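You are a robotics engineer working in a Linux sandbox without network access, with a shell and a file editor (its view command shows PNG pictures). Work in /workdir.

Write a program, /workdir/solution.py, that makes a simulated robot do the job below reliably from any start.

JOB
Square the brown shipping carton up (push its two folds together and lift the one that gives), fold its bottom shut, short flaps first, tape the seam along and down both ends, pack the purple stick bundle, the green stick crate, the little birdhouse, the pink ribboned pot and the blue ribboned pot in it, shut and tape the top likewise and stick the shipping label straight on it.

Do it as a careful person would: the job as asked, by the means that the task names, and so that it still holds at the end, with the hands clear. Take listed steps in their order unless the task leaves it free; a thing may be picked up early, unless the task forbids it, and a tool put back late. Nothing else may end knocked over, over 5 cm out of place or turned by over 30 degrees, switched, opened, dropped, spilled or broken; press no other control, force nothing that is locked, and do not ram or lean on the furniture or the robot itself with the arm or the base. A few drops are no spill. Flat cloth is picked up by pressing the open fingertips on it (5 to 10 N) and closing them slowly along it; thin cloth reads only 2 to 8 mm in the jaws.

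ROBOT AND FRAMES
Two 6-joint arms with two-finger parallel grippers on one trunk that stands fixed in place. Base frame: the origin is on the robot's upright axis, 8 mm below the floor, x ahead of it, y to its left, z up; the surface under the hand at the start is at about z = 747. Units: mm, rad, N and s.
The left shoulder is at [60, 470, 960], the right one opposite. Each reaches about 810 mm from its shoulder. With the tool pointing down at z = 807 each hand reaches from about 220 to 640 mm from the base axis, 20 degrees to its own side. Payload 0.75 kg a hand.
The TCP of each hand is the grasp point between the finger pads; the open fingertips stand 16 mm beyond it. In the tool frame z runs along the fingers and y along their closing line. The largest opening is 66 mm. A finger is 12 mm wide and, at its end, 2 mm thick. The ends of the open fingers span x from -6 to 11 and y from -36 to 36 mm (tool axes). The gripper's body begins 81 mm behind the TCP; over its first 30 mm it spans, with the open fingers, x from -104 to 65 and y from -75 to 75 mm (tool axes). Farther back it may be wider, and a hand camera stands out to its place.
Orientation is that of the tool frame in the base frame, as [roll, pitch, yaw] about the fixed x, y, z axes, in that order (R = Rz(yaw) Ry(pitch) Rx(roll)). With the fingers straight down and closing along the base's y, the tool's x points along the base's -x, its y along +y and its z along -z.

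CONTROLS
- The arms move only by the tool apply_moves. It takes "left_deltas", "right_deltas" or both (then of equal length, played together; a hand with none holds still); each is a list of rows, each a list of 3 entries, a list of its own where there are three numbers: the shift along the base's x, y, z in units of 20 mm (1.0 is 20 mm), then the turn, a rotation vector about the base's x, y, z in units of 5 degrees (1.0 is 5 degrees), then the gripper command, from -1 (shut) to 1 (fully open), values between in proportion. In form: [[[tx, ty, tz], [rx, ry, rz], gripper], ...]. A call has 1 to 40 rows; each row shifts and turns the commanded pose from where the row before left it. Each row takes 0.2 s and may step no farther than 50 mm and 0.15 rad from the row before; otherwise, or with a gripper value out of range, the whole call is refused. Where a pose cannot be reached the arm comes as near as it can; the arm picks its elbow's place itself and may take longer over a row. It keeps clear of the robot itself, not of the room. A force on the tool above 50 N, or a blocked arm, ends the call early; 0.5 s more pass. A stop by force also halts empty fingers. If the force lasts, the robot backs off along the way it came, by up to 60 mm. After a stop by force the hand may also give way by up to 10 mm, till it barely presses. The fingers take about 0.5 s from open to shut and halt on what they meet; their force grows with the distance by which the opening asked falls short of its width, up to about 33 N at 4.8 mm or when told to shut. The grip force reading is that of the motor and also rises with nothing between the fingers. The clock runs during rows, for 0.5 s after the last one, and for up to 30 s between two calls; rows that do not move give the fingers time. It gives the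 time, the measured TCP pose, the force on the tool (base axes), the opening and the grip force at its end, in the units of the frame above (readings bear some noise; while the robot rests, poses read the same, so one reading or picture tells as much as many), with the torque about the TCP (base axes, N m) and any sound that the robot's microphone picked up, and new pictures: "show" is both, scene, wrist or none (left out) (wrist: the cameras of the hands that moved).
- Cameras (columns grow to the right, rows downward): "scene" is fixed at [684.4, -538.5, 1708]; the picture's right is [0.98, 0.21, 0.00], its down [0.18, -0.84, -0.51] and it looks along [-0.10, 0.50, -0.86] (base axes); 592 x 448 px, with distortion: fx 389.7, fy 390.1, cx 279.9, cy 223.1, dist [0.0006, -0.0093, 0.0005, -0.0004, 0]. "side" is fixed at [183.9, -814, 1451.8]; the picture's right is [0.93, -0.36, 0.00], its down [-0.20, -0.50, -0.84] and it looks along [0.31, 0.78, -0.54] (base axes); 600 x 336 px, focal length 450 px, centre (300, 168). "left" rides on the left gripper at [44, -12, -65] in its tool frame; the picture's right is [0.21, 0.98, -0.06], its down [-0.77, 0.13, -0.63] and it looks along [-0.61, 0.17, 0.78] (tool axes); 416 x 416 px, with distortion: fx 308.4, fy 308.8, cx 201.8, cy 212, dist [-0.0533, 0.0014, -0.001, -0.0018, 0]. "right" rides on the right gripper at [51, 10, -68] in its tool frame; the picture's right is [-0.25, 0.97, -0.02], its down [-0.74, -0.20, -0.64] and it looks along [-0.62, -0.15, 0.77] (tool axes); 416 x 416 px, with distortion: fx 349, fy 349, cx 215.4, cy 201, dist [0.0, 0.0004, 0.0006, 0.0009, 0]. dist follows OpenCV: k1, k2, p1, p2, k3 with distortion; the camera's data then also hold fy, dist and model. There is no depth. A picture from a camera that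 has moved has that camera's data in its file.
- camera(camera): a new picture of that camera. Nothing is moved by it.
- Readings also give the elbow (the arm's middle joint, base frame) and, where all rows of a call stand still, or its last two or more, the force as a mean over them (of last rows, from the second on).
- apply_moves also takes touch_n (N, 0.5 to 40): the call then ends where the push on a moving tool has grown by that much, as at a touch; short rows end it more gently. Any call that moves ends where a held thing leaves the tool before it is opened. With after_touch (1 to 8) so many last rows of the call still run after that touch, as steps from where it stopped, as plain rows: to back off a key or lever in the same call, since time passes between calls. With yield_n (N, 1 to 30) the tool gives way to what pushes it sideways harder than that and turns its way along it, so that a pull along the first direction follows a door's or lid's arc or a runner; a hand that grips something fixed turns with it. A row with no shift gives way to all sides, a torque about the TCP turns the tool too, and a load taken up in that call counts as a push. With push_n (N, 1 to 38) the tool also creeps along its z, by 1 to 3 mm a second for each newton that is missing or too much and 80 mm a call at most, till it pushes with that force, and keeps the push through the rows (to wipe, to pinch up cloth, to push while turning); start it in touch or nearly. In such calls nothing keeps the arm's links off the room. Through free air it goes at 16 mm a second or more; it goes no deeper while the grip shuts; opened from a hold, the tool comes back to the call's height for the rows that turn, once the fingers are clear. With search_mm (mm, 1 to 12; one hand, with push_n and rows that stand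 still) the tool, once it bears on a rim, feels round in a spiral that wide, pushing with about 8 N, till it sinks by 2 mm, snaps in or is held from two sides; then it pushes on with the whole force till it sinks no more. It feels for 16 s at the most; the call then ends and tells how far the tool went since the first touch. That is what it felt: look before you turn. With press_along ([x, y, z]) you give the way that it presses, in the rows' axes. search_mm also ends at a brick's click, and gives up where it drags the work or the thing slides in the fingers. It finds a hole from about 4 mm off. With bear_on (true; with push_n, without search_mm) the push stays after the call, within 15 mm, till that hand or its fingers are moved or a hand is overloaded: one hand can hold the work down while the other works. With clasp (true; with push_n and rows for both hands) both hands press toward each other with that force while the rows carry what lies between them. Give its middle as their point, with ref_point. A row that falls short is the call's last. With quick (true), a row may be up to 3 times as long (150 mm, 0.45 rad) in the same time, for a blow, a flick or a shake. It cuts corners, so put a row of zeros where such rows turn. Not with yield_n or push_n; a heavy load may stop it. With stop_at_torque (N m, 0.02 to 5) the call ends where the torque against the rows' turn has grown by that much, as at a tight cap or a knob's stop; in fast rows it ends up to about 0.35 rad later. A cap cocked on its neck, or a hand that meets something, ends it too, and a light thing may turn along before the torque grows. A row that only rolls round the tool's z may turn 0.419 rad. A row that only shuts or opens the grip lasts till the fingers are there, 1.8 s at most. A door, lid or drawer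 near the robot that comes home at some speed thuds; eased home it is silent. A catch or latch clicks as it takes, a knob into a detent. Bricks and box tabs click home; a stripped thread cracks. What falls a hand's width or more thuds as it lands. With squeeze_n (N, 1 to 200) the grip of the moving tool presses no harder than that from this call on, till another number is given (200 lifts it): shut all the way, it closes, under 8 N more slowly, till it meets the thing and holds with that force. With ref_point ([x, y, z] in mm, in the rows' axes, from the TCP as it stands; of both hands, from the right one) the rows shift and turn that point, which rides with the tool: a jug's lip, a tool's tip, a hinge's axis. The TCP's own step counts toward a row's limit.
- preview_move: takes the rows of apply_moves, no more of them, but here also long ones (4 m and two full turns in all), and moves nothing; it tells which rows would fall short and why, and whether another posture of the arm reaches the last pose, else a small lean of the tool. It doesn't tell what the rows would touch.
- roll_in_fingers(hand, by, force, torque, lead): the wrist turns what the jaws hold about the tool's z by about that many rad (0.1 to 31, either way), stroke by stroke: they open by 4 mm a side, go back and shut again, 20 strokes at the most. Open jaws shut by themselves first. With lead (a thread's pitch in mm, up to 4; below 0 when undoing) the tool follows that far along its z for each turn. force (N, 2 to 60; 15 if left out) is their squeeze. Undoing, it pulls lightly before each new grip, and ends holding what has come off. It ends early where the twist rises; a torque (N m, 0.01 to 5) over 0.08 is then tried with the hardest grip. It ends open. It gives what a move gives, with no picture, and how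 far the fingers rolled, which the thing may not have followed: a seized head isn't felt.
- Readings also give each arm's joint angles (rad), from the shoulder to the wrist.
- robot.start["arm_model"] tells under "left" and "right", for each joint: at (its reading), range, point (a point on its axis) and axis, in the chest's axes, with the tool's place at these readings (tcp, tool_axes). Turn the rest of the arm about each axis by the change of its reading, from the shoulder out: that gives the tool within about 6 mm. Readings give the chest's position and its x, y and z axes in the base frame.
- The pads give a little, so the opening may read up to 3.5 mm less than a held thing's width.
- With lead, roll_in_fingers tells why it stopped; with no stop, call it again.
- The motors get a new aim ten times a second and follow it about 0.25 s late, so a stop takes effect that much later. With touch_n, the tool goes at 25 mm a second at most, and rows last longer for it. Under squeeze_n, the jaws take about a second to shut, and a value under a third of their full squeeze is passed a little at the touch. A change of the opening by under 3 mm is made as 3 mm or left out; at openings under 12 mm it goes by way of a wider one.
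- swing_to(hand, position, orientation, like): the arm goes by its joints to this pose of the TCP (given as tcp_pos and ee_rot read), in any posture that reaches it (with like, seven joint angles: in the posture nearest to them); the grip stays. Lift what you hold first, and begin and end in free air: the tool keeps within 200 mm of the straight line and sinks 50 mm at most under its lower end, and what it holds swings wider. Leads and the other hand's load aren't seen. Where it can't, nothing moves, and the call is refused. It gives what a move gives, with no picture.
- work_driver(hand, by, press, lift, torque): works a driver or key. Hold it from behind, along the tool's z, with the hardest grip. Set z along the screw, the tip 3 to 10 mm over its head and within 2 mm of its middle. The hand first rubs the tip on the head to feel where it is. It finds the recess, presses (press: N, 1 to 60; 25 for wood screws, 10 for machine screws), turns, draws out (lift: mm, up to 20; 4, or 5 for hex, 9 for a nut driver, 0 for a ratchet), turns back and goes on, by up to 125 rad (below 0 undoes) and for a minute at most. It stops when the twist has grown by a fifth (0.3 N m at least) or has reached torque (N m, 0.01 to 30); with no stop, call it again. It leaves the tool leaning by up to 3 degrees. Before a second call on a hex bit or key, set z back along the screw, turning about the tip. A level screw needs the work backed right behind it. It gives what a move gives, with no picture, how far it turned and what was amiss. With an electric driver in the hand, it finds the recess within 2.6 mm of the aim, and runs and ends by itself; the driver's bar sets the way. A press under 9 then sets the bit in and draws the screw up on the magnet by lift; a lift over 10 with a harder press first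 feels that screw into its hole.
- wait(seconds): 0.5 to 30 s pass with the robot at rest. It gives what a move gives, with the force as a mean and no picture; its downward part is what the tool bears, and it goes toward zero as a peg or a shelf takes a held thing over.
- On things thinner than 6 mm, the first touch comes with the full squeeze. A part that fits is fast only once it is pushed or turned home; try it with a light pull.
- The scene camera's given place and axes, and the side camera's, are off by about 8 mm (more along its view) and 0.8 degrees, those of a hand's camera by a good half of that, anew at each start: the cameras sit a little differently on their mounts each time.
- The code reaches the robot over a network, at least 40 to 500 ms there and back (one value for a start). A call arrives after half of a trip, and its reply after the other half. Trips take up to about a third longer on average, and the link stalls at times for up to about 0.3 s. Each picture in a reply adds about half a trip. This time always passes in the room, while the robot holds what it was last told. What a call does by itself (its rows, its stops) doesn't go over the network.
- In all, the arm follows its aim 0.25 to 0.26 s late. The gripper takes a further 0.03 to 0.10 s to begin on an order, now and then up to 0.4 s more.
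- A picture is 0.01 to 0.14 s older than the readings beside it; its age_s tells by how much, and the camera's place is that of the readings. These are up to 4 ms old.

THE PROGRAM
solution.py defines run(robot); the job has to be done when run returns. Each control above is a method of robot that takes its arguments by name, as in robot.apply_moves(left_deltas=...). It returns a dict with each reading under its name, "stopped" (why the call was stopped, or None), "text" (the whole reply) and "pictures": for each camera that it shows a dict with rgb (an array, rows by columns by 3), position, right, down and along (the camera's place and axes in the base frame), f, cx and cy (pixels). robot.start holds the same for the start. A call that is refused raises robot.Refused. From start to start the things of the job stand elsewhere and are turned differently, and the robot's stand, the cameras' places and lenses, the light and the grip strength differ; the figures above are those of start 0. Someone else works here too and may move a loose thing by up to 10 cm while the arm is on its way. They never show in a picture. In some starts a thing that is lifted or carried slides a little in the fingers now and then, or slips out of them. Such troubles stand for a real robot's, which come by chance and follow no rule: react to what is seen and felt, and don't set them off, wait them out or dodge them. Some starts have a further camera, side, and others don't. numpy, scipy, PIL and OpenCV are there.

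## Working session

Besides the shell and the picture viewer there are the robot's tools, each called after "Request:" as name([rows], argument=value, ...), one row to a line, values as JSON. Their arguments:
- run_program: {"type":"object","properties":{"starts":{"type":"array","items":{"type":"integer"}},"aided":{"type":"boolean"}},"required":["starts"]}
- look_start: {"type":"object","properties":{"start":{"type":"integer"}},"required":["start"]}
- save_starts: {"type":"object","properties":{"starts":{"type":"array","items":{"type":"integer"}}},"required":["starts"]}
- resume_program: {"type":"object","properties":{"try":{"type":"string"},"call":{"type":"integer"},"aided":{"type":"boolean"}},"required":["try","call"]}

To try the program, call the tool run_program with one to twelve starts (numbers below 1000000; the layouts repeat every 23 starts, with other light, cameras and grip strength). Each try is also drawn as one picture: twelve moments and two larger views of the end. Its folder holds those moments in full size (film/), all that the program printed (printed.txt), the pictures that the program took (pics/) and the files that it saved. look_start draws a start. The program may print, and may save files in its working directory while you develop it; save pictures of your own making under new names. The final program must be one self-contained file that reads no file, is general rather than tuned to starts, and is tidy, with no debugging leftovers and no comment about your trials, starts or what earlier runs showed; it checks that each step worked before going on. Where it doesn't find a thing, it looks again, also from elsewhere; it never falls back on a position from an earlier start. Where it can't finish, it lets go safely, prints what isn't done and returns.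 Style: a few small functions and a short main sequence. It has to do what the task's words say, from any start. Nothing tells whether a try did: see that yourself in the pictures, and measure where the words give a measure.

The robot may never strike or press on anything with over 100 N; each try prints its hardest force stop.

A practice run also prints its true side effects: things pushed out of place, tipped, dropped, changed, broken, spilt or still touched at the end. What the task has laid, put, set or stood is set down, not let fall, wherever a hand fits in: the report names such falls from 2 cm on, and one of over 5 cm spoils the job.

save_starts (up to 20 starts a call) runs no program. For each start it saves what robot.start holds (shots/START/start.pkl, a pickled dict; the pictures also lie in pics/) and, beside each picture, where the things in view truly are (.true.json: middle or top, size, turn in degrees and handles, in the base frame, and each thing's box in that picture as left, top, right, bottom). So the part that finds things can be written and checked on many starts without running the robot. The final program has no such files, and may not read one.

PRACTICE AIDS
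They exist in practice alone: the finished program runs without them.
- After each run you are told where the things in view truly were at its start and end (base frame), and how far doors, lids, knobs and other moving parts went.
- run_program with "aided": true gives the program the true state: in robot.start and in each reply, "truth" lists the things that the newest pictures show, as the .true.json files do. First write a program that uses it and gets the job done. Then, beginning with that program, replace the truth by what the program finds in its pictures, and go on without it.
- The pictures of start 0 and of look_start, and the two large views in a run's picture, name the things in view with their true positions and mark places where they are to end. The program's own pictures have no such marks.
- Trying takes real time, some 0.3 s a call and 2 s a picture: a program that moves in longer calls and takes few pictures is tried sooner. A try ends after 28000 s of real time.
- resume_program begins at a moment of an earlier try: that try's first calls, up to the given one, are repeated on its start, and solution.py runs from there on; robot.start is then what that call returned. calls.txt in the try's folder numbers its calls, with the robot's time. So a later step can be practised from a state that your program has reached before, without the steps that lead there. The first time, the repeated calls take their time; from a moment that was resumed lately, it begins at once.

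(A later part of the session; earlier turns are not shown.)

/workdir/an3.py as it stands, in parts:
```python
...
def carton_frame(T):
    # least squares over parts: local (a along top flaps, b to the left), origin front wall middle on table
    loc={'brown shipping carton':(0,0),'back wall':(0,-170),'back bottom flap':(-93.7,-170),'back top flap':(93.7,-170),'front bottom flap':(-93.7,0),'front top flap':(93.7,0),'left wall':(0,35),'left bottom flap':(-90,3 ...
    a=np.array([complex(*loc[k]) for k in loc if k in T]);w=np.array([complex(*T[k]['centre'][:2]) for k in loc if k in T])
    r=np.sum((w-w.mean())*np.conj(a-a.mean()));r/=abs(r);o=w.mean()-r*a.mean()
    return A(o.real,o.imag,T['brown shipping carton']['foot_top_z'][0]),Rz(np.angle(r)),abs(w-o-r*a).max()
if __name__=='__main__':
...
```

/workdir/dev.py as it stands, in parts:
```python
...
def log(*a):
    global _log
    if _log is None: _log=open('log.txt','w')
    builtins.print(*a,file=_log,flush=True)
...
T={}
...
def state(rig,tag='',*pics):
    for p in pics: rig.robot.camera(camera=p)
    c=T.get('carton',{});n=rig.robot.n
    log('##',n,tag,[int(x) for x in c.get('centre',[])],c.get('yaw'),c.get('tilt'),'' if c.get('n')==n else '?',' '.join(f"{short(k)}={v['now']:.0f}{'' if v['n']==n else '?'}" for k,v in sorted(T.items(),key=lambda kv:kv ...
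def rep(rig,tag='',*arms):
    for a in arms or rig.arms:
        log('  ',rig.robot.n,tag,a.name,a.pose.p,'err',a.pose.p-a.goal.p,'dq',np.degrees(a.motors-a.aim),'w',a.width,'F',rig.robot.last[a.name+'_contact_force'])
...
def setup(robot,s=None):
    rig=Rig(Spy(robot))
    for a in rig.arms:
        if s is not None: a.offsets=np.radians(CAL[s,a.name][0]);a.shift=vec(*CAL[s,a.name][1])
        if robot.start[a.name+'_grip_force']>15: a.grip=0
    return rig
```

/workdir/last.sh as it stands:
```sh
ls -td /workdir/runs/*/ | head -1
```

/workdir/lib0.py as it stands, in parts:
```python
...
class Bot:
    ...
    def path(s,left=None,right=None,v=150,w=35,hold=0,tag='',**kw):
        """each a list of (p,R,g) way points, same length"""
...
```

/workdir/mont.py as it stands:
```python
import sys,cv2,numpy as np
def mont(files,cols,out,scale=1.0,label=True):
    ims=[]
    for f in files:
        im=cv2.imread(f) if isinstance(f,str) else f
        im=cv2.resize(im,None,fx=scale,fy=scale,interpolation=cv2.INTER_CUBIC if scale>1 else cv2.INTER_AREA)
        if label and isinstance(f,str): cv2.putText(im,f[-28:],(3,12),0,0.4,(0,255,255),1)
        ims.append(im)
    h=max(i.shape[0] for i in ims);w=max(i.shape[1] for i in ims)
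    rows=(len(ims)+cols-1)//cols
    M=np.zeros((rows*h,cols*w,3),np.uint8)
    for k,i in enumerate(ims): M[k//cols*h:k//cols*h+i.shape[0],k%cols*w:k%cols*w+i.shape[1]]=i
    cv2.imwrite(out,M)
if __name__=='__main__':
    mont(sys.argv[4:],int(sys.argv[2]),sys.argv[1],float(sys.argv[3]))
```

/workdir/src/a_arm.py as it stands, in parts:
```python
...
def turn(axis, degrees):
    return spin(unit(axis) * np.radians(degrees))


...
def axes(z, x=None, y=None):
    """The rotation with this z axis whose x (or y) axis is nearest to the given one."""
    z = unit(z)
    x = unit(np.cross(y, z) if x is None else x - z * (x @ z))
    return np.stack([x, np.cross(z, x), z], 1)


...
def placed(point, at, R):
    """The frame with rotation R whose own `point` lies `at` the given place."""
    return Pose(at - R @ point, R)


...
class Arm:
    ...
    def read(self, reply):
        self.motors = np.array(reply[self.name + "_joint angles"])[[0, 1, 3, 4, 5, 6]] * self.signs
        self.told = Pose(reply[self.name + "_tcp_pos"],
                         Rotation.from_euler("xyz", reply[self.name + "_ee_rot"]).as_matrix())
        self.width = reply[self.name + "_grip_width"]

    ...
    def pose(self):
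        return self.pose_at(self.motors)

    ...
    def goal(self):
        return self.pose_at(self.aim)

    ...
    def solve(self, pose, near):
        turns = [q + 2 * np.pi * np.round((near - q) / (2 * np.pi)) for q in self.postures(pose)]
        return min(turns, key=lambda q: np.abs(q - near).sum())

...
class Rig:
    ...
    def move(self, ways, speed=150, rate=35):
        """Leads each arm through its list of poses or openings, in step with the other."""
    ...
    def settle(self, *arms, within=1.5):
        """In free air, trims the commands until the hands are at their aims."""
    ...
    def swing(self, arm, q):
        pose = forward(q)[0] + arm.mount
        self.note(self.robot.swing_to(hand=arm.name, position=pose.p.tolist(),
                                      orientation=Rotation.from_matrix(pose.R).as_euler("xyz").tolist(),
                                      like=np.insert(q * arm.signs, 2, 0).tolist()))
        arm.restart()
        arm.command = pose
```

Request:
run_program(starts=[19], aided=true)

```text
start 19: the program ran to its end; ended at 26 s after 32 calls; force stops 1, the hardest at 50 N; side effects: none; picture: runs/011_start19/film.png
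truly, at the start (base frame, mm): brown shipping carton middle [426.0, 81.0, 737.0], turned -95.0 degrees; purple stick bundle middle [285.0, 307.0, 747.0], turned -72.0 degrees; brown shipping carton inside top [381.0, 85.0, 824.0], turned -95.0 degrees; green stick crate middle [371.0, 316.0, 751.0], turned -141.0 degrees; little birdhouse middle [620.0, -34.0, 766.0], turned -118.0 degrees; pink ribboned pot middle [599.0, 199.0, 766.0], turned 133.0 degrees; blue ribboned pot middle [535.0, 296.0, 766.0], turned -168.0 degrees; shipping label middle [673.0, -326.0, 811.0], turned -99.0 degrees; brown shipping carton back wall middle [411.0, -88.0, 747.0], turned to 178.0 degrees (shut 90.0, open 0.0); brown shipping carton back bottom flap middle [318.0, -80.0, 747.0], turned to 0.0 degrees (shut 90.0, open 0.0); brown shipping carton back top flap middle [505.0, -96.0, 747.0], turned to 0.0 degrees (shut 90.0, open 0.0); red tape gun middle [426.0, -342.0, 764.0], turned 0.0 degrees; brown shipping carton front bottom flap middle [332.0, 89.0, 737.0], turned to 0.0 degrees (shut 90.0, open 0.0); brown shipping carton front top flap middle [519.0, 74.0, 737.0], turned to 0.0 degrees (shut 90.0, open 0.0); brown shipping carton left wall middle [428.0, 116.0, 744.0], turned to 2.0 degrees (shut 90.0, open 0.0); brown shipping carton left bottom flap middle [339.0, 124.0, 744.0], turned to 0.0 degrees (shut 90.0, open 0.0)
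truly, at the end (base frame, mm): purple stick bundle middle [285.0, 307.0, 747.0], turned -72.0 degrees; brown shipping carton inside top [406.0, 113.0, 824.0], turned -89.0 degrees; green stick crate middle [371.0, 316.0, 751.0], turned -141.0 degrees; little birdhouse middle [662.0, -33.0, 766.0], turned -86.0 degrees; pink ribboned pot middle [612.0, 213.0, 766.0], turned 125.0 degrees; blue ribboned pot middle [535.0, 296.0, 766.0], turned -168.0 degrees; shipping label middle [673.0, -326.0, 811.0], turned -99.0 degrees; brown shipping carton left wall middle [450.0, 149.0, 744.0], turned to 2.0 degrees (shut 90.0, open 0.0); brown shipping carton left top flap middle [540.0, 150.0, 745.0], turned to -1.0 degrees (shut 90.0, open 0.0); brown shipping carton left bottom flap middle [360.0, 148.0, 745.0], turned to -0.9 degrees (shut 90.0, open 0.0); brown shipping carton front top flap middle [544.0, 115.0, 738.0], turned to 0.7 degrees (shut 90.0, open 0.0); brown shipping carton front bottom flap middle [357.0, 113.0, 738.0], turned to 0.7 degrees (shut 90.0, open 0.0); brown shipping carton back wall middle [453.0, -56.0, 747.0], turned to 178.0 degrees (shut 90.0, open 0.0); brown shipping carton back top flap middle [547.0, -55.0, 747.0], turned to 0.1 degrees (shut 90.0, open 0.0); brown shipping carton back bottom flap middle [359.0, -57.0, 747.0], turned to -0.5 degrees (shut 90.0, open 0.0); red tape gun middle [426.0, -342.0, 764.0], turned 0.0 degrees
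truly, parts that move: brown shipping carton back wall turns from 90 (shut) to 0 (open) degrees: 178 at the start, 168.6 to 178 on the way, 178 at the end; brown shipping carton back bottom flap turns from 90 (shut) to 0 (open) degrees: 0 at the start, -0.5 to 0.7 on the way, -0.5 at the end; brown shipping carton back top flap turns from 90 (shut) to 0 (open) degrees: 0 at the start, -0.1 to 0.6 on the way, 0.1 at the end; brown shipping carton front bottom flap turns from 90 (shut) to 0 (open) degrees: 0 at the start, 0 to 0.9 on the way, 0.7 at the end; brown shipping carton front top flap turns from 90 (shut) to 0 (open) degrees: 0 at the start, 0 to 0.8 on the way, 0.7 at the end; brown shipping carton left wall turns from 90 (shut) to 0 (open) degrees: 2 at the start, 2 to 11.5 on the way, 2 at the end; brown shipping carton left bottom flap turns from 90 (shut) to 0 (open) degrees: 0 at the start, -1.6 to 0 on the way, -0.9 at the end; brown shipping carton left top flap turns from 90 (shut) to 0 (open) degrees: 0 at the start, -1.2 to 0 on the way, -1 at the end
```

```bash
cd /workdir && d=$(sh last.sh); cat $d/log.txt; python3 mont.py tmp/m.png 3 0.8 $(ls $d/pics/*side.png | tail -9)
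```

```text
   4 table left [434.6 181.3 765.2] err [-0.1  0.7  8.3] dq [ 0.  -1.2  0.3  0.5  0.6 -0.5] w 66.0 F [-6.1, 6.6, 22.1]
   4 table right [ 402.1 -191.8  760.6] err [-0.1 -0.7  2.6] dq [-0.1 -0.5  0.4  0.2 -0.  -0.1] w 66.0 F [-0.4, -2.3, 13.3]
tip offsets 5.344839970506655 -0.41509682795538083
   11 h 3 8.5 left [433.8 175.8 767.4] err [-0.5 -0.9 -0.8] dq [-0.1  0.1 -0.  -0.1 -0.1  0.4] w 66.0 F [5.5, -3.2, 2.5]
   11 h 3 8.5 right [ 400.7 -187.6  767.5] err [-1.8 -0.5 -1.6] dq [ 0.   0.1  0.2  0.2  0.1 -0.2] w 66.0 F [2.6, 2.6, 1.4]
   13 16 2 left [439.6 171.6 770.3] err [6.3 6.9 2.1] dq [ 0.9 -0.4  0.1  0.8 -0.3 -0. ] w 66.0 F [-13.3, 14.5, 4.7]
   13 16 2 right [ 407.6 -181.9  770.8] err [ 4.  -6.8  1.8] dq [-1.1 -0.2 -0.1 -0.3  0.9 -0.3] w 66.0 F [-10.7, -13.8, 5.8]
2.0 [429.0, 81.0, 737.0] 0
   15 24 5 left [441.4 170.9 768.8] err [ 8.8 14.2  0.7] dq [ 1.6 -0.4  0.4  1.3 -0.2  0.1] w 66.0 F [-13.8, 21.8, 5.8]
   15 24 5 right [ 408.8 -181.4  772.9] err [  4.5 -14.8  -5.1] dq [-1.6  0.3  0.4 -1.5  0.5  0.2] w 66.0 F [-2.7, -14.0, -7.6]
2.8 [431.0, 81.0, 737.0] 0
   17 30 9 left [444.3 171.1 768.3] err [12.2 20.4  0.2] dq [ 2.3 -0.4  0.5  2.   0.   0.2] w 66.0 F [-13.7, 27.1, 6.8]
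   17 30 9 right [ 410.3 -179.7  781.5] err [  5.3 -20.6  -8.3] dq [-2.3  0.6  0.6 -1.5  0.8 -0.5] w 66.0 F [-2.4, -18.6, -8.4]
5.9 [433.0, 81.0, 737.0] 0
   19 32 14 left [445.4 171.  768.4] err [13.5 22.2  0.3] dq [ 2.5 -0.5  0.5  2.2  0.1  0.1] w 66.0 F [-13.8, 29.0, 9.9]
   19 32 14 right [ 413.4 -177.4  798. ] err [  8.  -23.2  -6.5] dq [-2.6  0.3  0.6 -1.8  1.  -0.1] w 66.0 F [-1.9, -21.0, -7.2]
11.5 [435.0, 81.0, 737.0] 0
   21 32 20 left [445.5 171.2 768.3] err [13.6 22.5  0.2] dq [ 2.5 -0.5  0.5  2.3  0.1  0.1] w 66.0 F [-11.0, 30.8, 8.6]
   21 32 20 right [ 415.  -176.   812.2] err [  9.1 -27.   -9.4] dq [-2.9  0.5  0.6 -2.3  1.2 -0.3] w 66.0 F [-2.2, -23.2, -9.1]
10.0 [436.0, 81.0, 743.0] 3
   23 32 28 left [446.8 173.1 768.2] err [14.9 24.4  0.1] dq [ 2.7 -0.5  0.5  2.5  0.1 -0.5] w 66.0 F [-12.8, 29.8, 10.1]
   23 32 28 right [ 419.5 -172.1  835.3] err [ 12.8 -32.9  -8.1] dq [-3.4  0.1  0.9 -3.1  1.4 -0.1] w 66.0 F [-3.2, -28.9, -7.5]
3.9 [437.0, 84.0, 755.0] 9
   25 28 40 left [451.9 177.7 773. ] err [19.6 25.   4.8] dq [ 3.3 -0.7 -0.1  1.9  0.5  0.7] w 61.1 F [14.7, 16.4, 4.0]
   25 28 40 right [ 426.  -158.2  867.5] err [ 17.9 -34.8  -5.5] dq [-3.8 -0.1  0.6 -3.   1.6 -0.6] w 66.0 F [-2.3, -28.7, -4.9]
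2.0 [443.0, 93.0, 766.0] 14
   27 24 55 left [453.8 180.7 779.4] err [21.2 24.  11.3] dq [ 3.2 -1.5 -0.   2.1  0.5  0.7] w 61.1 F [15.1, 15.0, 7.3]
   27 24 55 right [ 445.9 -143.6  902.1] err [ 35.2 -49.   -1.1] dq [-6.  -0.6  0.7 -3.   1.3 -1.1] w 66.0 F [-8.0, -43.3, 2.0]
2.0 [448.0, 101.0, 776.0] 19
!! STOP call 28 stopped in row 6 (right hand): the force on the tool passed its limit at 50 N (the readings are from after the stop); the commanded pose is now the measured one
   29 20 70 left [457.1 186.  782.9] err [0. 0. 0.] dq [0. 0. 0. 0. 0. 0.] w 66.0 F [1.6, -0.7, -0.2]
   29 20 70 right [ 463.9 -136.1  914. ] err [0. 0. 0.] dq [0. 0. 0. 0. 0. 0.] w 66.0 F [10.3, 6.9, 1.2]
2.0 [451.0, 114.0, 743.0] 2
## 32  [451, 114, 737] -89.0 0 ? bbf=-0 fbf=1 lbf=-1 rbf=-0? btf=0 ftf=1 ltf=-1 bw=178 lw=2
```

View /workdir/tmp/m.png

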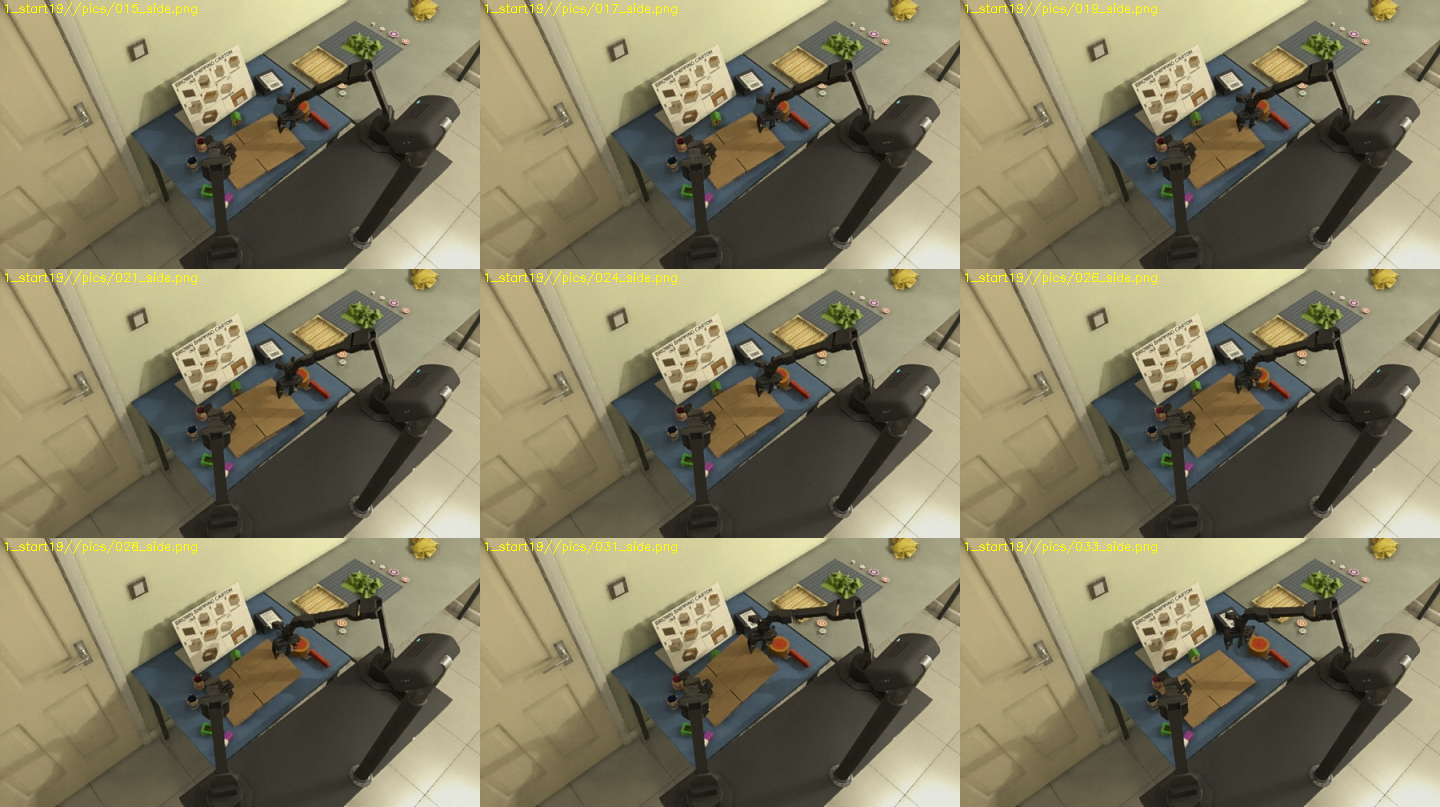

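```bash
cd /workdir && cat > solution.py <<'E'
import sys; sys.path.insert(0,'/workdir')
from dev import *
def run(robot):
    rig=setup(robot,19);L,R=rig.arms;c=T['carton'];zt=c['foot_top_z'][0]
    tipL=vec(0,0,16);tipR=vec(0,-33,16);hl,hr=2,8.5
    u=-turn(Z,c['yaw'])@X;O=vec(*c['centre'][:2],zt)
    Ap=O+u*121;B=O-u*120;C=B-u*171
    RL=lambda d:axes(-Z-u*np.tan(np.radians(d)),y=u)
    RR=axes(-Z+u*.35,y=u)
    pl=placed(tipL,Ap+u*8,RL(27));pr=placed(tipR,C-u*8,RR)
    rig.swing(L,L.solve(pl+Z*200,L.aim));rig.swing(R,R.solve(pr+Z*200,R.aim));rig.go(L,0)
    rig.move({L:[pl+Z*60,pl+Z*25],R:[pr+Z*60,pr+Z*25]});rig.settle(L,R)
    rig.move({L:[pl+-Z*0],R:[pr+-Z*3]},speed=30);rep(rig,'table')
    dl,dr=L.pose.p[2]-pl.p[2],R.pose.p[2]-pr.p[2];log('tip offsets',dl,dr)
    rig.move({L:[pl+Z*25],R:[pr+Z*25]})
    pl=pl+Z*(dl+hl);pr=pr+Z*(dr+hr)
    rig.move({L:[pl],R:[pr]},speed=30);rig.move({L:[pl+-u*4],R:[pr+u*4]},speed=30);rig.settle(L,R,within=.8);rep(rig,f'h {hl} {hr}')
    tl=pl(tipL)
    def to(d,th,lean,pic=True):
        t=np.radians(th);s=171*(1-np.cos(t))
        st=rig.move({L:[placed(tipL,tl-u*(d+s*.6)+Z*min(th,30)*.15,RL(lean))],R:[pr+(Z*(171*np.sin(t)-6)+u*(d+s*.4))]},speed=30);state(rig,f'{d} {th}','side');rep(rig,f'{d} {th}')
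        return st
    for a in((16,2,27),(22,5,27),(24,9,27),(24,14,27),(22,22,27),(20,40,27),(17,60,30),(16,75,38),(16,90,45),(14,80,45),(14,70,45),(14,60,45),(14,45,40),(14,30,35)):
        if to(*a): break
    state(rig,'','left','right','scene')
E
```

```text
(no output)
```

Request:
run_program(starts=[19], aided=true)

```text
start 19: the program ran to its end; ended at 36 s after 43 calls; force stops 0; side effects: pc carton right is still touched; pc carton back is still touched; pc carton left is still touched; picture: runs/012_start19/film.png
truly, at the start (base frame, mm): brown shipping carton middle [426.0, 81.0, 737.0], turned -95.0 degrees; purple stick bundle middle [285.0, 307.0, 747.0], turned -72.0 degrees; brown shipping carton inside top [381.0, 85.0, 824.0], turned -95.0 degrees; green stick crate middle [371.0, 316.0, 751.0], turned -141.0 degrees; little birdhouse middle [620.0, -34.0, 766.0], turned -118.0 degrees; pink ribboned pot middle [599.0, 199.0, 766.0], turned 133.0 degrees; blue ribboned pot middle [535.0, 296.0, 766.0], turned -168.0 degrees; shipping label middle [673.0, -326.0, 811.0], turned -99.0 degrees; brown shipping carton back wall middle [411.0, -88.0, 747.0], turned to 178.0 degrees (shut 90.0, open 0.0); brown shipping carton back bottom flap middle [318.0, -80.0, 747.0], turned to 0.0 degrees (shut 90.0, open 0.0); brown shipping carton back top flap middle [505.0, -96.0, 747.0], turned to 0.0 degrees (shut 90.0, open 0.0); red tape gun middle [426.0, -342.0, 764.0], turned 0.0 degrees; brown shipping carton front bottom flap middle [332.0, 89.0, 737.0], turned to 0.0 degrees (shut 90.0, open 0.0); brown shipping carton front top flap middle [519.0, 74.0, 737.0], turned to 0.0 degrees (shut 90.0, open 0.0);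 brown shipping carton left wall middle [428.0, 116.0, 744.0], turned to 2.0 degrees (shut 90.0, open 0.0); brown shipping carton left bottom flap middle [339.0, 124.0, 744.0], turned to 0.0 degrees (shut 90.0, open 0.0)
truly, at the end (base frame, mm): brown shipping carton middle [423.0, 71.0, 737.0], turned -95.0 degrees; purple stick bundle middle [285.0, 307.0, 747.0], turned -72.0 degrees; brown shipping carton inside top [379.0, 75.0, 824.0], turned -95.0 degrees; green stick crate middle [371.0, 316.0, 751.0], turned -141.0 degrees; little birdhouse middle [620.0, -34.0, 766.0], turned -118.0 degrees; pink ribboned pot middle [599.0, 199.0, 766.0], turned 133.0 degrees; blue ribboned pot middle [535.0, 296.0, 766.0], turned -168.0 degrees; shipping label middle [673.0, -326.0, 811.0], turned -99.0 degrees; brown shipping carton left wall middle [428.0, 117.0, 782.0], turned to 29.1 degrees (shut 90.0, open 0.0); brown shipping carton right wall middle [405.0, -124.0, 779.0], turned to 29.1 degrees (shut 90.0, open 0.0); brown shipping carton back wall middle [410.0, -77.0, 824.0], turned to 150.9 degrees (shut 90.0, open 0.0); brown shipping carton left bottom flap middle [338.0, 126.0, 782.0], turned to 0.0 degrees (shut 90.0, open 0.0); brown shipping carton left top flap middle [517.0, 109.0, 782.0], turned to 0.0 degrees (shut 90.0, open 0.0); brown shipping carton right top flap middle [495.0, -132.0, 779.0], turned to 0.0 degrees (shut 90.0, open 0.0); brown shipping carton right bottom flap middle [316.0, -115.0, 779.0], turned to -0.0 degrees (shut 90.0, open 0.0); brown shipping carton back top flap middle [503.0, -86.0, 824.0], turned to 0.0 degrees (shut 90.0, open 0.0)
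truly, parts that move: brown shipping carton back wall turns from 90 (shut) to 0 (open) degrees: 178 at the start, 84.6 to 178 on the way, 150.9 at the end; brown shipping carton back bottom flap turns from 90 (shut) to 0 (open) degrees: 0 at the start, 0 to 0 on the way, 0 at the end; brown shipping carton back top flap turns from 90 (shut) to 0 (open) degrees: 0 at the start, 0 to 0 on the way, 0 at the end; brown shipping carton front bottom flap turns from 90 (shut) to 0 (open) degrees: 0 at the start, 0 to 0 on the way, 0 at the end; brown shipping carton front top flap turns from 90 (shut) to 0 (open) degrees: 0 at the start, 0 to 0.1 on the way, 0.1 at the end; brown shipping carton left wall turns from 90 (shut) to 0 (open) degrees: 2 at the start, 2 to 95.4 on the way, 29.1 at the end; brown shipping carton left bottom flap turns from 90 (shut) to 0 (open) degrees: 0 at the start, 0 to 0 on the way, 0 at the end; brown shipping carton left top flap turns from 90 (shut) to 0 (open) degrees: 0 at the start, 0 to 0 on the way, 0 at the end
```

```bash
cd /workdir && d=$(sh last.sh); cat $d/log.txt; python3 mont.py tmp/m.png 3 0.8 $(ls $d/pics/*side.png | tail -9)
```

```text
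   5 table left [435.2 217.7 753.8] err [-2.7  1.   4.6] dq [ 0.1 -0.8  0.5  0.3  0.8 -0. ] w 0.0 F [-17.8, 12.3, 20.9]
   5 table right [ 402.  -190.9  760.9] err [-0.2  0.2  2.9] dq [-0.1 -0.4  0.   0.2  0.5 -0.3] w 66.0 F [-5.0, -2.7, 12.6]
tip offsets 4.579356716842767 -0.07976887789368448
   12 h 2 8.5 left [437.3 212.7 755.2] err [-0.3 -0.  -0.7] dq [-0.1  0.1 -0.1  0.4  0.1 -0.2] w 0.0 F [-11.6, 4.3, 1.6]
   12 h 2 8.5 right [ 404.  -184.9  771.7] err [1.5 2.3 2.3] dq [ 0.1 -0.2 -0.2  0.2 -0.1 -0.3] w 66.0 F [1.0, 1.4, -5.3]
## 14 16 2 [428, 81, 739] -95.0 1  bbf=0 fbf=0 lbf=0 btf=0 ftf=0 ltf=0 bw=178 lw=2
   14 16 2 left [441.7 207.5 758.8] err [5.2 6.8 2.6] dq [ 0.9 -0.3 -0.2  0.8  0.3 -0.2] w 0.0 F [-11.8, 12.5, 6.6]
   14 16 2 right [ 406.  -181.8  769.2] err [ 2.4 -6.7 -0.2] dq [-0.8 -0.2  0.3 -0.5  0.2  0. ] w 66.0 F [-11.2, -13.3, 8.7]
## 16 22 5 [428, 81, 737] -95.0 0  bbf=0 fbf=0 lbf=0 btf=0 ftf=0 ltf=0 bw=178 lw=2
   16 22 5 left [441.1 206.6 755.6] err [ 5.2 12.1 -1. ] dq [ 1.5 -0.   0.   1.3  0.4 -0.1] w 0.0 F [-11.6, 15.8, 5.0]
   16 22 5 right [ 405.2 -181.5  771.3] err [  1.1 -12.5  -7. ] dq [-1.3  0.6  0.4 -1.1  0.5 -0.1] w 66.0 F [-2.2, -10.0, -9.1]
## 18 24 9 [428, 80, 739] -96.0 1  bbf=0 fbf=0 lbf=0 btf=0 ftf=0 ltf=0 bw=176 lw=4
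   18 24 9 left [442.3 206.7 755. ] err [ 6.6 15.1 -2.2] dq [ 1.8  0.1 -0.   1.6  0.4 -0. ] w 0.0 F [-10.9, 19.9, 5.2]
   18 24 9 right [ 405.8 -181.2  780.7] err [  1.4 -14.9  -9.4] dq [-1.5  0.7  0.7 -1.   0.3 -0.3] w 66.0 F [0.7, -12.7, -10.2]
## 20 24 14 [428, 79, 737] -95.0 0  bbf=0 fbf=0 lbf=0 rbf=-0 btf=0 ftf=0? ltf=0 bw=169 lw=11
   20 24 14 left [442.3 204.6 755.7] err [ 6.8 14.8 -2.3] dq [ 1.8  0.1 -0.1  1.7  0.3 -0.3] w 0.0 F [-11.6, 18.8, 2.0]
   20 24 14 right [ 405.8 -180.5  796.9] err [  1.3 -15.3  -7.8] dq [-1.5  0.4  0.8 -1.1  0.4 -0.2] w 66.0 F [-1.4, -13.3, -9.7]
## 22 22 22 [429, 75, 738] -95.0 0  bbf=0 fbf=0 lbf=0 rbf=-0 btf=0 ftf=0? ltf=0 bw=160 lw=20
   22 22 22 left [442.4 201.  757.1] err [ 7.1 13.7 -2. ] dq [ 1.7  0.2 -0.3  1.7  0.4 -0.2] w 0.0 F [-11.0, 16.9, 0.7]
   22 22 22 right [ 407.6 -177.8  821.9] err [  3.  -13.5  -5.6] dq [-1.4  0.2  0.6 -1.2  0.5 -0. ] w 66.0 F [-1.4, -11.3, -7.7]
## 24 20 40 [426, 58, 739] -95.0 1  bbf=0 fbf=0 lbf=0 rbf=-0 btf=0 ftf=0? ltf=0 bw=139 lw=41
   24 20 40 left [438.7 185.2 759. ] err [ 4.7 12.3 -1.3] dq [ 1.4 -0.1  0.3  1.1  0.2  0.5] w 0.0 F [-11.0, 15.5, 4.1]
   24 20 40 right [ 410.8 -165.4  874.7] err [  5.5 -10.2   1.3] dq [-1.1 -0.4  0.1 -1.3  0.5  0.2] w 66.0 F [-0.4, -10.3, -3.1]
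## 26 17 60 [422, 27, 740] -95.0 1  bbf=0 fbf=0 lbf=0 rbf=-0 btf=0 ftf=0? ltf=0 bw=117 lw=63
   26 17 60 left [434.7 155.9 759.2] err [ 2.7  6.4 -0.7] dq [ 0.7 -0.  -0.   1.   0.4 -0.2] w 0.0 F [-10.5, 12.6, 4.7]
   26 17 60 right [ 410.5 -146.7  915.4] err [ 3.8 -6.6  3.9] dq [-0.8 -0.6  0.1 -0.3  0.4 -0.5] w 66.0 F [0.4, -4.6, -3.5]
## 28 16 75 [419, 0, 741] -95.0 2  bbf=0 fbf=0 lbf=0 rbf=-0 btf=0 ftf=0? ltf=0 bw=100 lw=80
   28 16 75 left [431.7 129.6 760.1] err [1.6 1.9 1.4] dq [ 0.4 -0.  -0.3  0.5  0.7  0.1] w 0.0 F [-11.9, 8.6, 5.3]
   28 16 75 right [ 411.  -128.8  930.5] err [ 3.  -4.1  1.9] dq [-0.5 -0.1 -0.3 -0.3  0.6  0. ] w 66.0 F [-10.2, -10.8, 0.1]
## 30 16 90 [416, -26, 742] -95.0 2  bbf=0 fbf=0 lbf=0 rbf=-0 btf=0 ftf=0? ltf=0 bw=85 lw=95
   30 16 90 left [428.6 105.2 758. ] err [0.7 2.6 0.6] dq [ 0.4 -0.1  0.1  0.1  0.5  0.2] w 0.0 F [-11.6, 10.2, 4.8]
   30 16 90 right [ 411.6 -110.3  934.3] err [ 2.  -3.3 -0.1] dq [-0.4 -0.   0.  -0.1  0.2 -0. ] w 66.0 F [-11.0, -11.2, 1.0]
## 32 14 80 [417, -11, 737] -95.0 0  bbf=0 fbf=0 lbf=0 rbf=-0 btf=0 ftf=0? ltf=0 bw=97 lw=83
   32 14 80 left [431.8 122.6 761.8] err [2.1 0.2 4.4] dq [ 0.4 -0.2 -0.3  0.   0.8 -0.1] w 0.0 F [11.8, -7.2, -10.0]
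   32 14 80 right [ 410.6 -124.8  933.3] err [ 2.3 -4.   1.5] dq [-0.5 -0.2  0.  -0.2  0.3 -0.5] w 66.0 F [12.1, 9.3, 1.7]
## 34 14 70 [419, 9, 737] -95.0 0  bbf=0 fbf=0 lbf=0 rbf=-0 btf=0 ftf=0? ltf=0 bw=108 lw=72
   34 14 70 left [433.8 139.8 763.2] err [2.7 0.2 5.8] dq [ 0.3 -0.6 -0.  -0.2  0.4  0.2] w 0.0 F [11.3, -7.1, -9.0]
   34 14 70 right [ 409.8 -136.5  926.2] err [ 2.5 -4.2  2.1] dq [-0.6 -0.4  0.2  0.1  0.1 -0.5] w 66.0 F [12.5, 9.1, 1.1]
## 36 14 60 [421, 27, 737] -95.0 0  bbf=0 fbf=0 lbf=0 rbf=-0 btf=0 ftf=0? ltf=0 bw=119 lw=61
   36 14 60 left [435.8 156.1 763.4] err [3.2 0.4 6.1] dq [ 0.3 -0.6 -0.2  0.3  0.3 -0.2] w 0.0 F [11.4, -5.1, -9.6]
   36 14 60 right [ 408.5 -147.6  913.2] err [ 2.1 -4.5  1.7] dq [-0.7 -0.4  0.4  0.2  0.  -0.6] w 66.0 F [13.6, 7.2, 1.8]
## 38 14 45 [422, 53, 737] -95.0 0  bbf=0 fbf=0 lbf=0 rbf=-0 btf=0 ftf=0? ltf=0 bw=136 lw=44
   38 14 45 left [436.9 178.1 763.9] err [2.6 2.2 5.6] dq [ 0.5 -0.8  0.2 -0.1  0.3 -0.3] w 0.0 F [5.3, -2.5, -5.6]
   38 14 45 right [ 406.2 -162.6  882.4] err [ 1.1 -5.4 -1.9] dq [-0.7 -0.1  0.5  0.3  0.1 -0.8] w 66.0 F [2.7, 0.5, 6.6]
## 40 14 30 [423, 71, 737] -95.0 0  bbf=0 fbf=0 lbf=0 rbf=-0 btf=0 ftf=0? ltf=0 bw=151 lw=29
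   40 14 30 left [438.  193.1 763.6] err [2.4 2.1 4.4] dq [ 0.5 -0.5 -0.1  0.3  0.5 -0.4] w 0.0 F [9.3, -3.5, -7.8]
   40 14 30 right [ 403.8 -170.7  846.7] err [-0.4 -2.6 -2.2] dq [-0.3  0.1  0.2 -0.   0.2 -0.1] w 66.0 F [0.9, 1.7, 5.5]
## 43  [423, 71, 737] -95.0 0  bbf=0? fbf=0? lbf=0 rbf=-0 btf=0 ftf=0? ltf=0 rtf=0 bw=151 lw=29 rw=29
```

View /workdir/tmp/m.png

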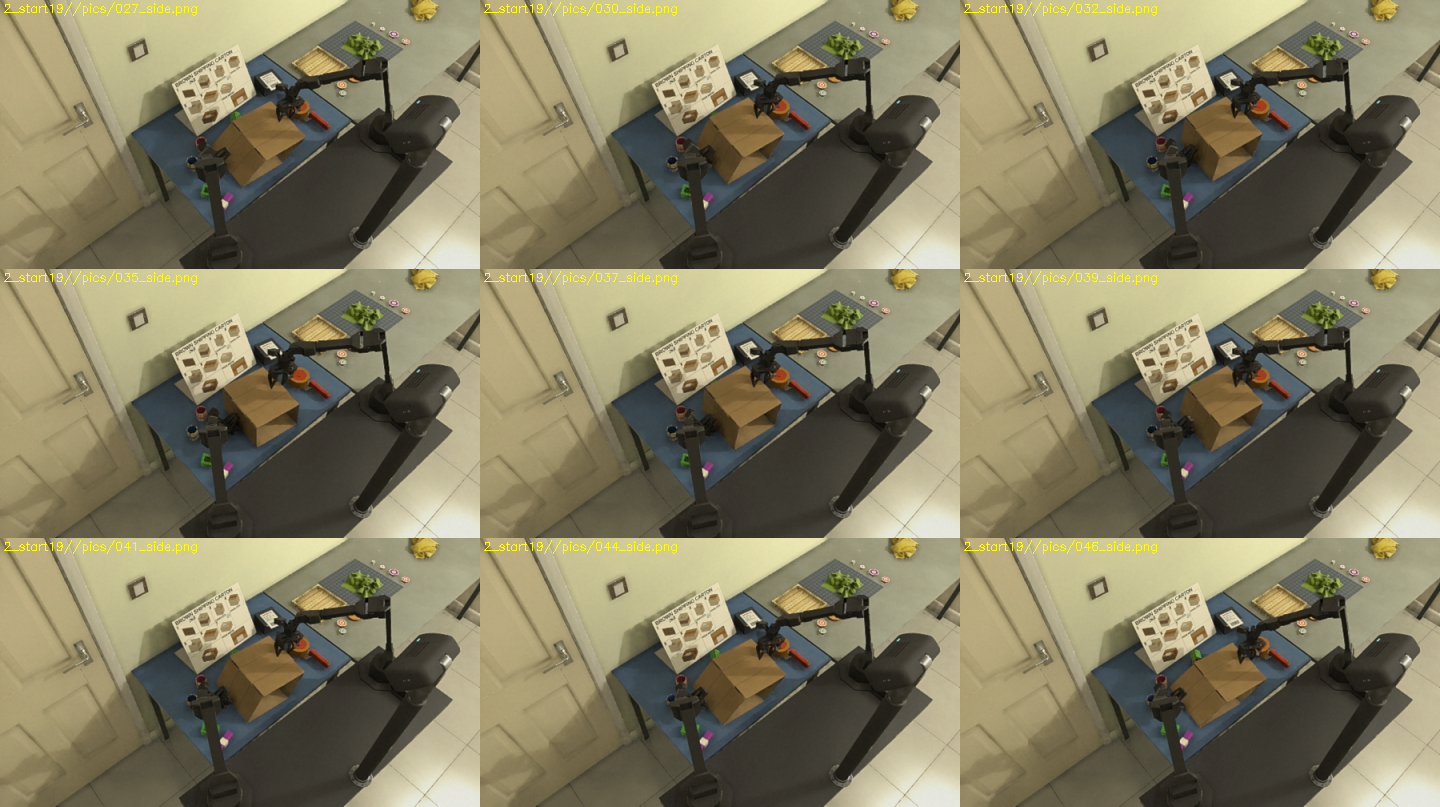

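```bash
cd /workdir && python3 - <<'E'
s=open('solution.py').read()
s=s[:s.index("    for a in((16,2,27)")]
s+='''    for a in((16,2,27),(22,5,27),(24,9,27),(24,14,27),(22,22,27),(20,40,27),(17,60,30),(16,75,38),(14,86,45)):
        if to(*a): break
    A1=L.goal(tipL);C1=R.goal
    def over(ph):
        p=np.radians(ph)
        rig.move({L:[placed(tipL,A1+Z*240*np.sin(p)-u*240*(1-np.cos(p)),RL(45+ph*.4))],R:[C1]},speed=60)
    for top in(30,50,65):
        for ph in range(10,top+1,5): over(ph)
        state(rig,f'over {top}','side');rep(rig)
        rig.robot.wait(seconds=5)
        for ph in range(top,-1,-10): over(ph)
        over(0);state(rig,'back','side')
        for a in((10,80,45),(10,70,45),(10,60,45),(10,45,45),(14,60,45),(14,75,45),(14,86,45)): to(*a)
'''
s=s.replace(";rep(rig,f'{d} {th}')","")
open('solution.py','w').write(s)
E
```

```text
(no output)
```

Request:
run_program(starts=[19], aided=true)

```text
start 19: the program ran to its end; ended at 127 s after 127 calls; force stops 0; side effects: none; picture: runs/013_start19/film.png
truly, at the start (base frame, mm): brown shipping carton middle [426.0, 81.0, 737.0], turned -95.0 degrees; purple stick bundle middle [285.0, 307.0, 747.0], turned -72.0 degrees; brown shipping carton inside top [381.0, 85.0, 824.0], turned -95.0 degrees; green stick crate middle [371.0, 316.0, 751.0], turned -141.0 degrees; little birdhouse middle [620.0, -34.0, 766.0], turned -118.0 degrees; pink ribboned pot middle [599.0, 199.0, 766.0], turned 133.0 degrees; blue ribboned pot middle [535.0, 296.0, 766.0], turned -168.0 degrees; shipping label middle [673.0, -326.0, 811.0], turned -99.0 degrees; brown shipping carton back wall middle [411.0, -88.0, 747.0], turned to 178.0 degrees (shut 90.0, open 0.0); brown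 shipping carton back bottom flap middle [318.0, -80.0, 747.0], turned to 0.0 degrees (shut 90.0, open 0.0); brown shipping carton back top flap middle [505.0, -96.0, 747.0], turned to 0.0 degrees (shut 90.0, open 0.0); red tape gun middle [426.0, -342.0, 764.0], turned 0.0 degrees; brown shipping carton front bottom flap middle [332.0, 89.0, 737.0], turned to 0.0 degrees (shut 90.0, open 0.0); brown shipping carton front top flap middle [519.0, 74.0, 737.0], turned to 0.0 degrees (shut 90.0, open 0.0); brown shipping carton left wall middle [428.0, 116.0, 744.0], turned to 2.0 degrees (shut 90.0, open 0.0); brown shipping carton left bottom flap middle [339.0, 124.0, 744.0], turned to 0.0 degrees (shut 90.0, open 0.0)
truly, at the end (base frame, mm): brown shipping carton middle [419.0, -21.0, 737.0], turned -95.0 degrees; purple stick bundle middle [285.0, 307.0, 747.0], turned -72.0 degrees; brown shipping carton inside top [375.0, -17.0, 824.0], turned -95.0 degrees; green stick crate middle [371.0, 316.0, 751.0], turned -141.0 degrees; little birdhouse middle [620.0, -34.0, 766.0], turned -118.0 degrees; pink ribboned pot middle [599.0, 199.0, 766.0], turned 133.0 degrees; blue ribboned pot middle [535.0, 296.0, 766.0], turned -168.0 degrees; shipping label middle [673.0, -326.0, 811.0], turned -99.0 degrees; brown shipping carton back wall middle [408.0, -143.0, 858.0], turned to 136.4 degrees (shut 90.0, open 0.0); brown shipping carton left wall middle [424.0, 39.0, 799.0], turned to 43.6 degrees (shut 90.0, open 0.0); brown shipping carton left bottom flap middle [335.0, 47.0, 799.0], turned to 0.0 degrees (shut 90.0, open 0.0); brown shipping carton back bottom flap middle [315.0, -135.0, 858.0], turned to 0.0 degrees (shut 90.0, open 0.0); brown shipping carton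 back top flap middle [502.0, -151.0, 858.0], turned to -0.0 degrees (shut 90.0, open 0.0); brown shipping carton left top flap middle [514.0, 31.0, 799.0], turned to -0.0 degrees (shut 90.0, open 0.0); brown shipping carton front bottom flap middle [326.0, -12.0, 737.0], turned to 0.0 degrees (shut 90.0, open 0.0); brown shipping carton front top flap middle [513.0, -29.0, 737.0], turned to 0.3 degrees (shut 90.0, open 0.0)
truly, parts that move: brown shipping carton back wall turns from 90 (shut) to 0 (open) degrees: 178 at the start, 57 to 178 on the way, 136.4 at the end; brown shipping carton back bottom flap turns from 90 (shut) to 0 (open) degrees: 0 at the start, 0 to 0 on the way, 0 at the end; brown shipping carton back top flap turns from 90 (shut) to 0 (open) degrees: 0 at the start, 0 to 0 on the way, -0 at the end; brown shipping carton front bottom flap turns from 90 (shut) to 0 (open) degrees: 0 at the start, 0 to 0 on the way, 0 at the end; brown shipping carton front top flap turns from 90 (shut) to 0 (open) degrees: 0 at the start, 0 to 0.3 on the way, 0.3 at the end; brown shipping carton left wall turns from 90 (shut) to 0 (open) degrees: 2 at the start, 2 to 123 on the way, 43.6 at the end; brown shipping carton left bottom flap turns from 90 (shut) to 0 (open) degrees: 0 at the start, 0 to 0 on the way, 0 at the end; brown shipping carton left top flap turns from 90 (shut) to 0 (open) degrees: 0 at the start, 0 to 0 on the way, -0 at the end
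```

```bash
cd /workdir && d=$(sh last.sh); cat $d/log.txt | sed 's/[bflr][bt]f=-\?0?\? //g'; cp $d/film.png tmp/m.png
```

```text
   5 table left [435.2 217.7 753.8] err [-2.7  1.   4.6] dq [ 0.1 -0.8  0.5  0.3  0.8 -0. ] w 0.0 F [-17.8, 12.3, 20.9]
   5 table right [ 402.  -190.9  760.9] err [-0.2  0.2  2.9] dq [-0.1 -0.4  0.   0.2  0.5 -0.3] w 66.0 F [-5.0, -2.7, 12.6]
tip offsets 4.579356716842767 -0.07976887789368448
   12 h 2 8.5 left [437.3 213.1 755.5] err [-0.2  0.3 -0.4] dq [ 0.  -0.   0.2 -0.2 -0.2 -0. ] w 0.0 F [-11.0, 5.4, 6.0]
   12 h 2 8.5 right [ 402.1 -188.4  766.8] err [-0.4 -1.3 -2.6] dq [ 0.   0.2  0.2 -0.2 -0.4  0. ] w 66.0 F [3.0, 0.5, 4.2]
## 14 16 2 [428, 81, 737] -95.0 0  bw=178 lw=2
## 16 22 5 [429, 80, 738] -95.0 0  bw=178 lw=2
## 18 24 9 [430, 80, 742] -95.0 2  bw=178 lw=2
## 20 24 14 [431, 80, 746] -95.0 4  bw=178 lw=2
## 22 22 22 [430, 75, 738] -95.0 0  bw=158 lw=22
## 24 20 40 [427, 56, 738] -95.0 0  bw=138 lw=42
## 26 17 60 [423, 26, 739] -95.0 1  bw=116 lw=64
## 28 16 75 [419, 0, 739] -95.0 1  bw=101 lw=79
## 30 14 86 [418, -17, 740] -95.0 1  bw=90 lw=90
## 36 over 30 [416, -33, 796] -95.0 29  bw=57 lw=123
   36  left [426.7  84.5 866.9] err [ 0.7  2.6 -7.9] dq [ 0.2  0.8 -0.2  0.6 -0.  -0.1] w 0.0 F [2.1, 2.0, -12.6]
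   36  right [ 410.3 -109.2  946.3] err [ 1.4  4.5 12.3] dq [ 0.2 -0.9 -0.7  0.3 -0.1  0.3] w 66.0 F [-2.3, -2.1, 12.2]
## 43 back [418, -21, 738] -95.0 0  bw=112 lw=68
## 45 10 80 [418, -21, 737] -95.0 0  bw=113 lw=67
## 47 10 70 [418, -21, 737] -95.0 0  bw=114 lw=66
## 49 10 60 [419, -10, 737] -95.0 0  bw=122 lw=58
## 51 10 45 [422, 10, 737] -95.0 0  bw=136 lw=44
## 53 14 60 [422, 10, 737] -95.0 0  bw=137 lw=43
## 55 14 75 [420, -1, 737] -95.0 0  bw=136 lw=44
## 57 14 86 [419, -20, 737] -95.0 0  bw=136 lw=44
## 67 over 50 [419, -20, 737] -95.0 0  bw=136 lw=44
   67  left [421.7  29.4 941.1] err [ 0.2 -0.2  4.4] dq [ 0.1 -0.3 -0.2  0.1  0.3 -0.5] w 0.0 F [-6.3, 4.8, -2.6]
   67  right [ 408.7 -114.6  933.6] err [-0.3 -0.8 -0.4] dq [ 0.  -0.1  0.2 -0.2 -0.1  0.2] w 66.0 F [-11.6, -9.4, -2.3]
## 76 back [419, -21, 737] -95.0 0  bw=136 lw=44
## 78 10 80 [419, -21, 737] -95.0 0  bw=136 lw=44
## 80 10 70 [419, -21, 737] -95.0 0  bw=136 lw=44
## 82 10 60 [419, -21, 737] -95.0 0  bw=136 lw=44
## 84 10 45 [419, -20, 737] -95.0 0  bw=136 lw=44
## 86 14 60 [419, -20, 737] -95.0 0  bw=136 lw=44
## 88 14 75 [419, -20, 737] -95.0 0  bw=136 lw=44
## 90 14 86 [419, -20, 737] -95.0 0  bw=136 lw=44
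## 103 over 65 [419, -21, 737] -95.0 0  bw=136 lw=44
   103  left [417.3 -21.1 968.8] err [ 0.4  1.4 -0. ] dq [ 0.2 -0.1  0.   0.4  0.2 -0.7] w 0.0 F [-12.0, 10.7, 1.5]
   103  right [ 409.  -115.   934.5] err [ 0.  -1.2  0.5] dq [-0.1 -0.1  0.  -0.1  0.2 -0.1] w 66.0 F [-10.6, -9.6, -1.9]
## 113 back [419, -21, 737] -95.0 0  bw=136 lw=44
## 115 10 80 [419, -21, 737] -95.0 0  bw=136 lw=44
## 117 10 70 [419, -21, 737] -95.0 0  bw=136 lw=44
## 119 10 60 [419, -21, 737] -95.0 0  bw=136 lw=44
## 121 10 45 [419, -21, 737] -95.0 0  bw=136 lw=44
## 123 14 60 [419, -21, 737] -95.0 0  bw=136 lw=44
## 125 14 75 [419, -21, 737] -95.0 0  bw=136 lw=44
## 127 14 86 [419, -21, 737] -95.0 0  bw=136 lw=44
```

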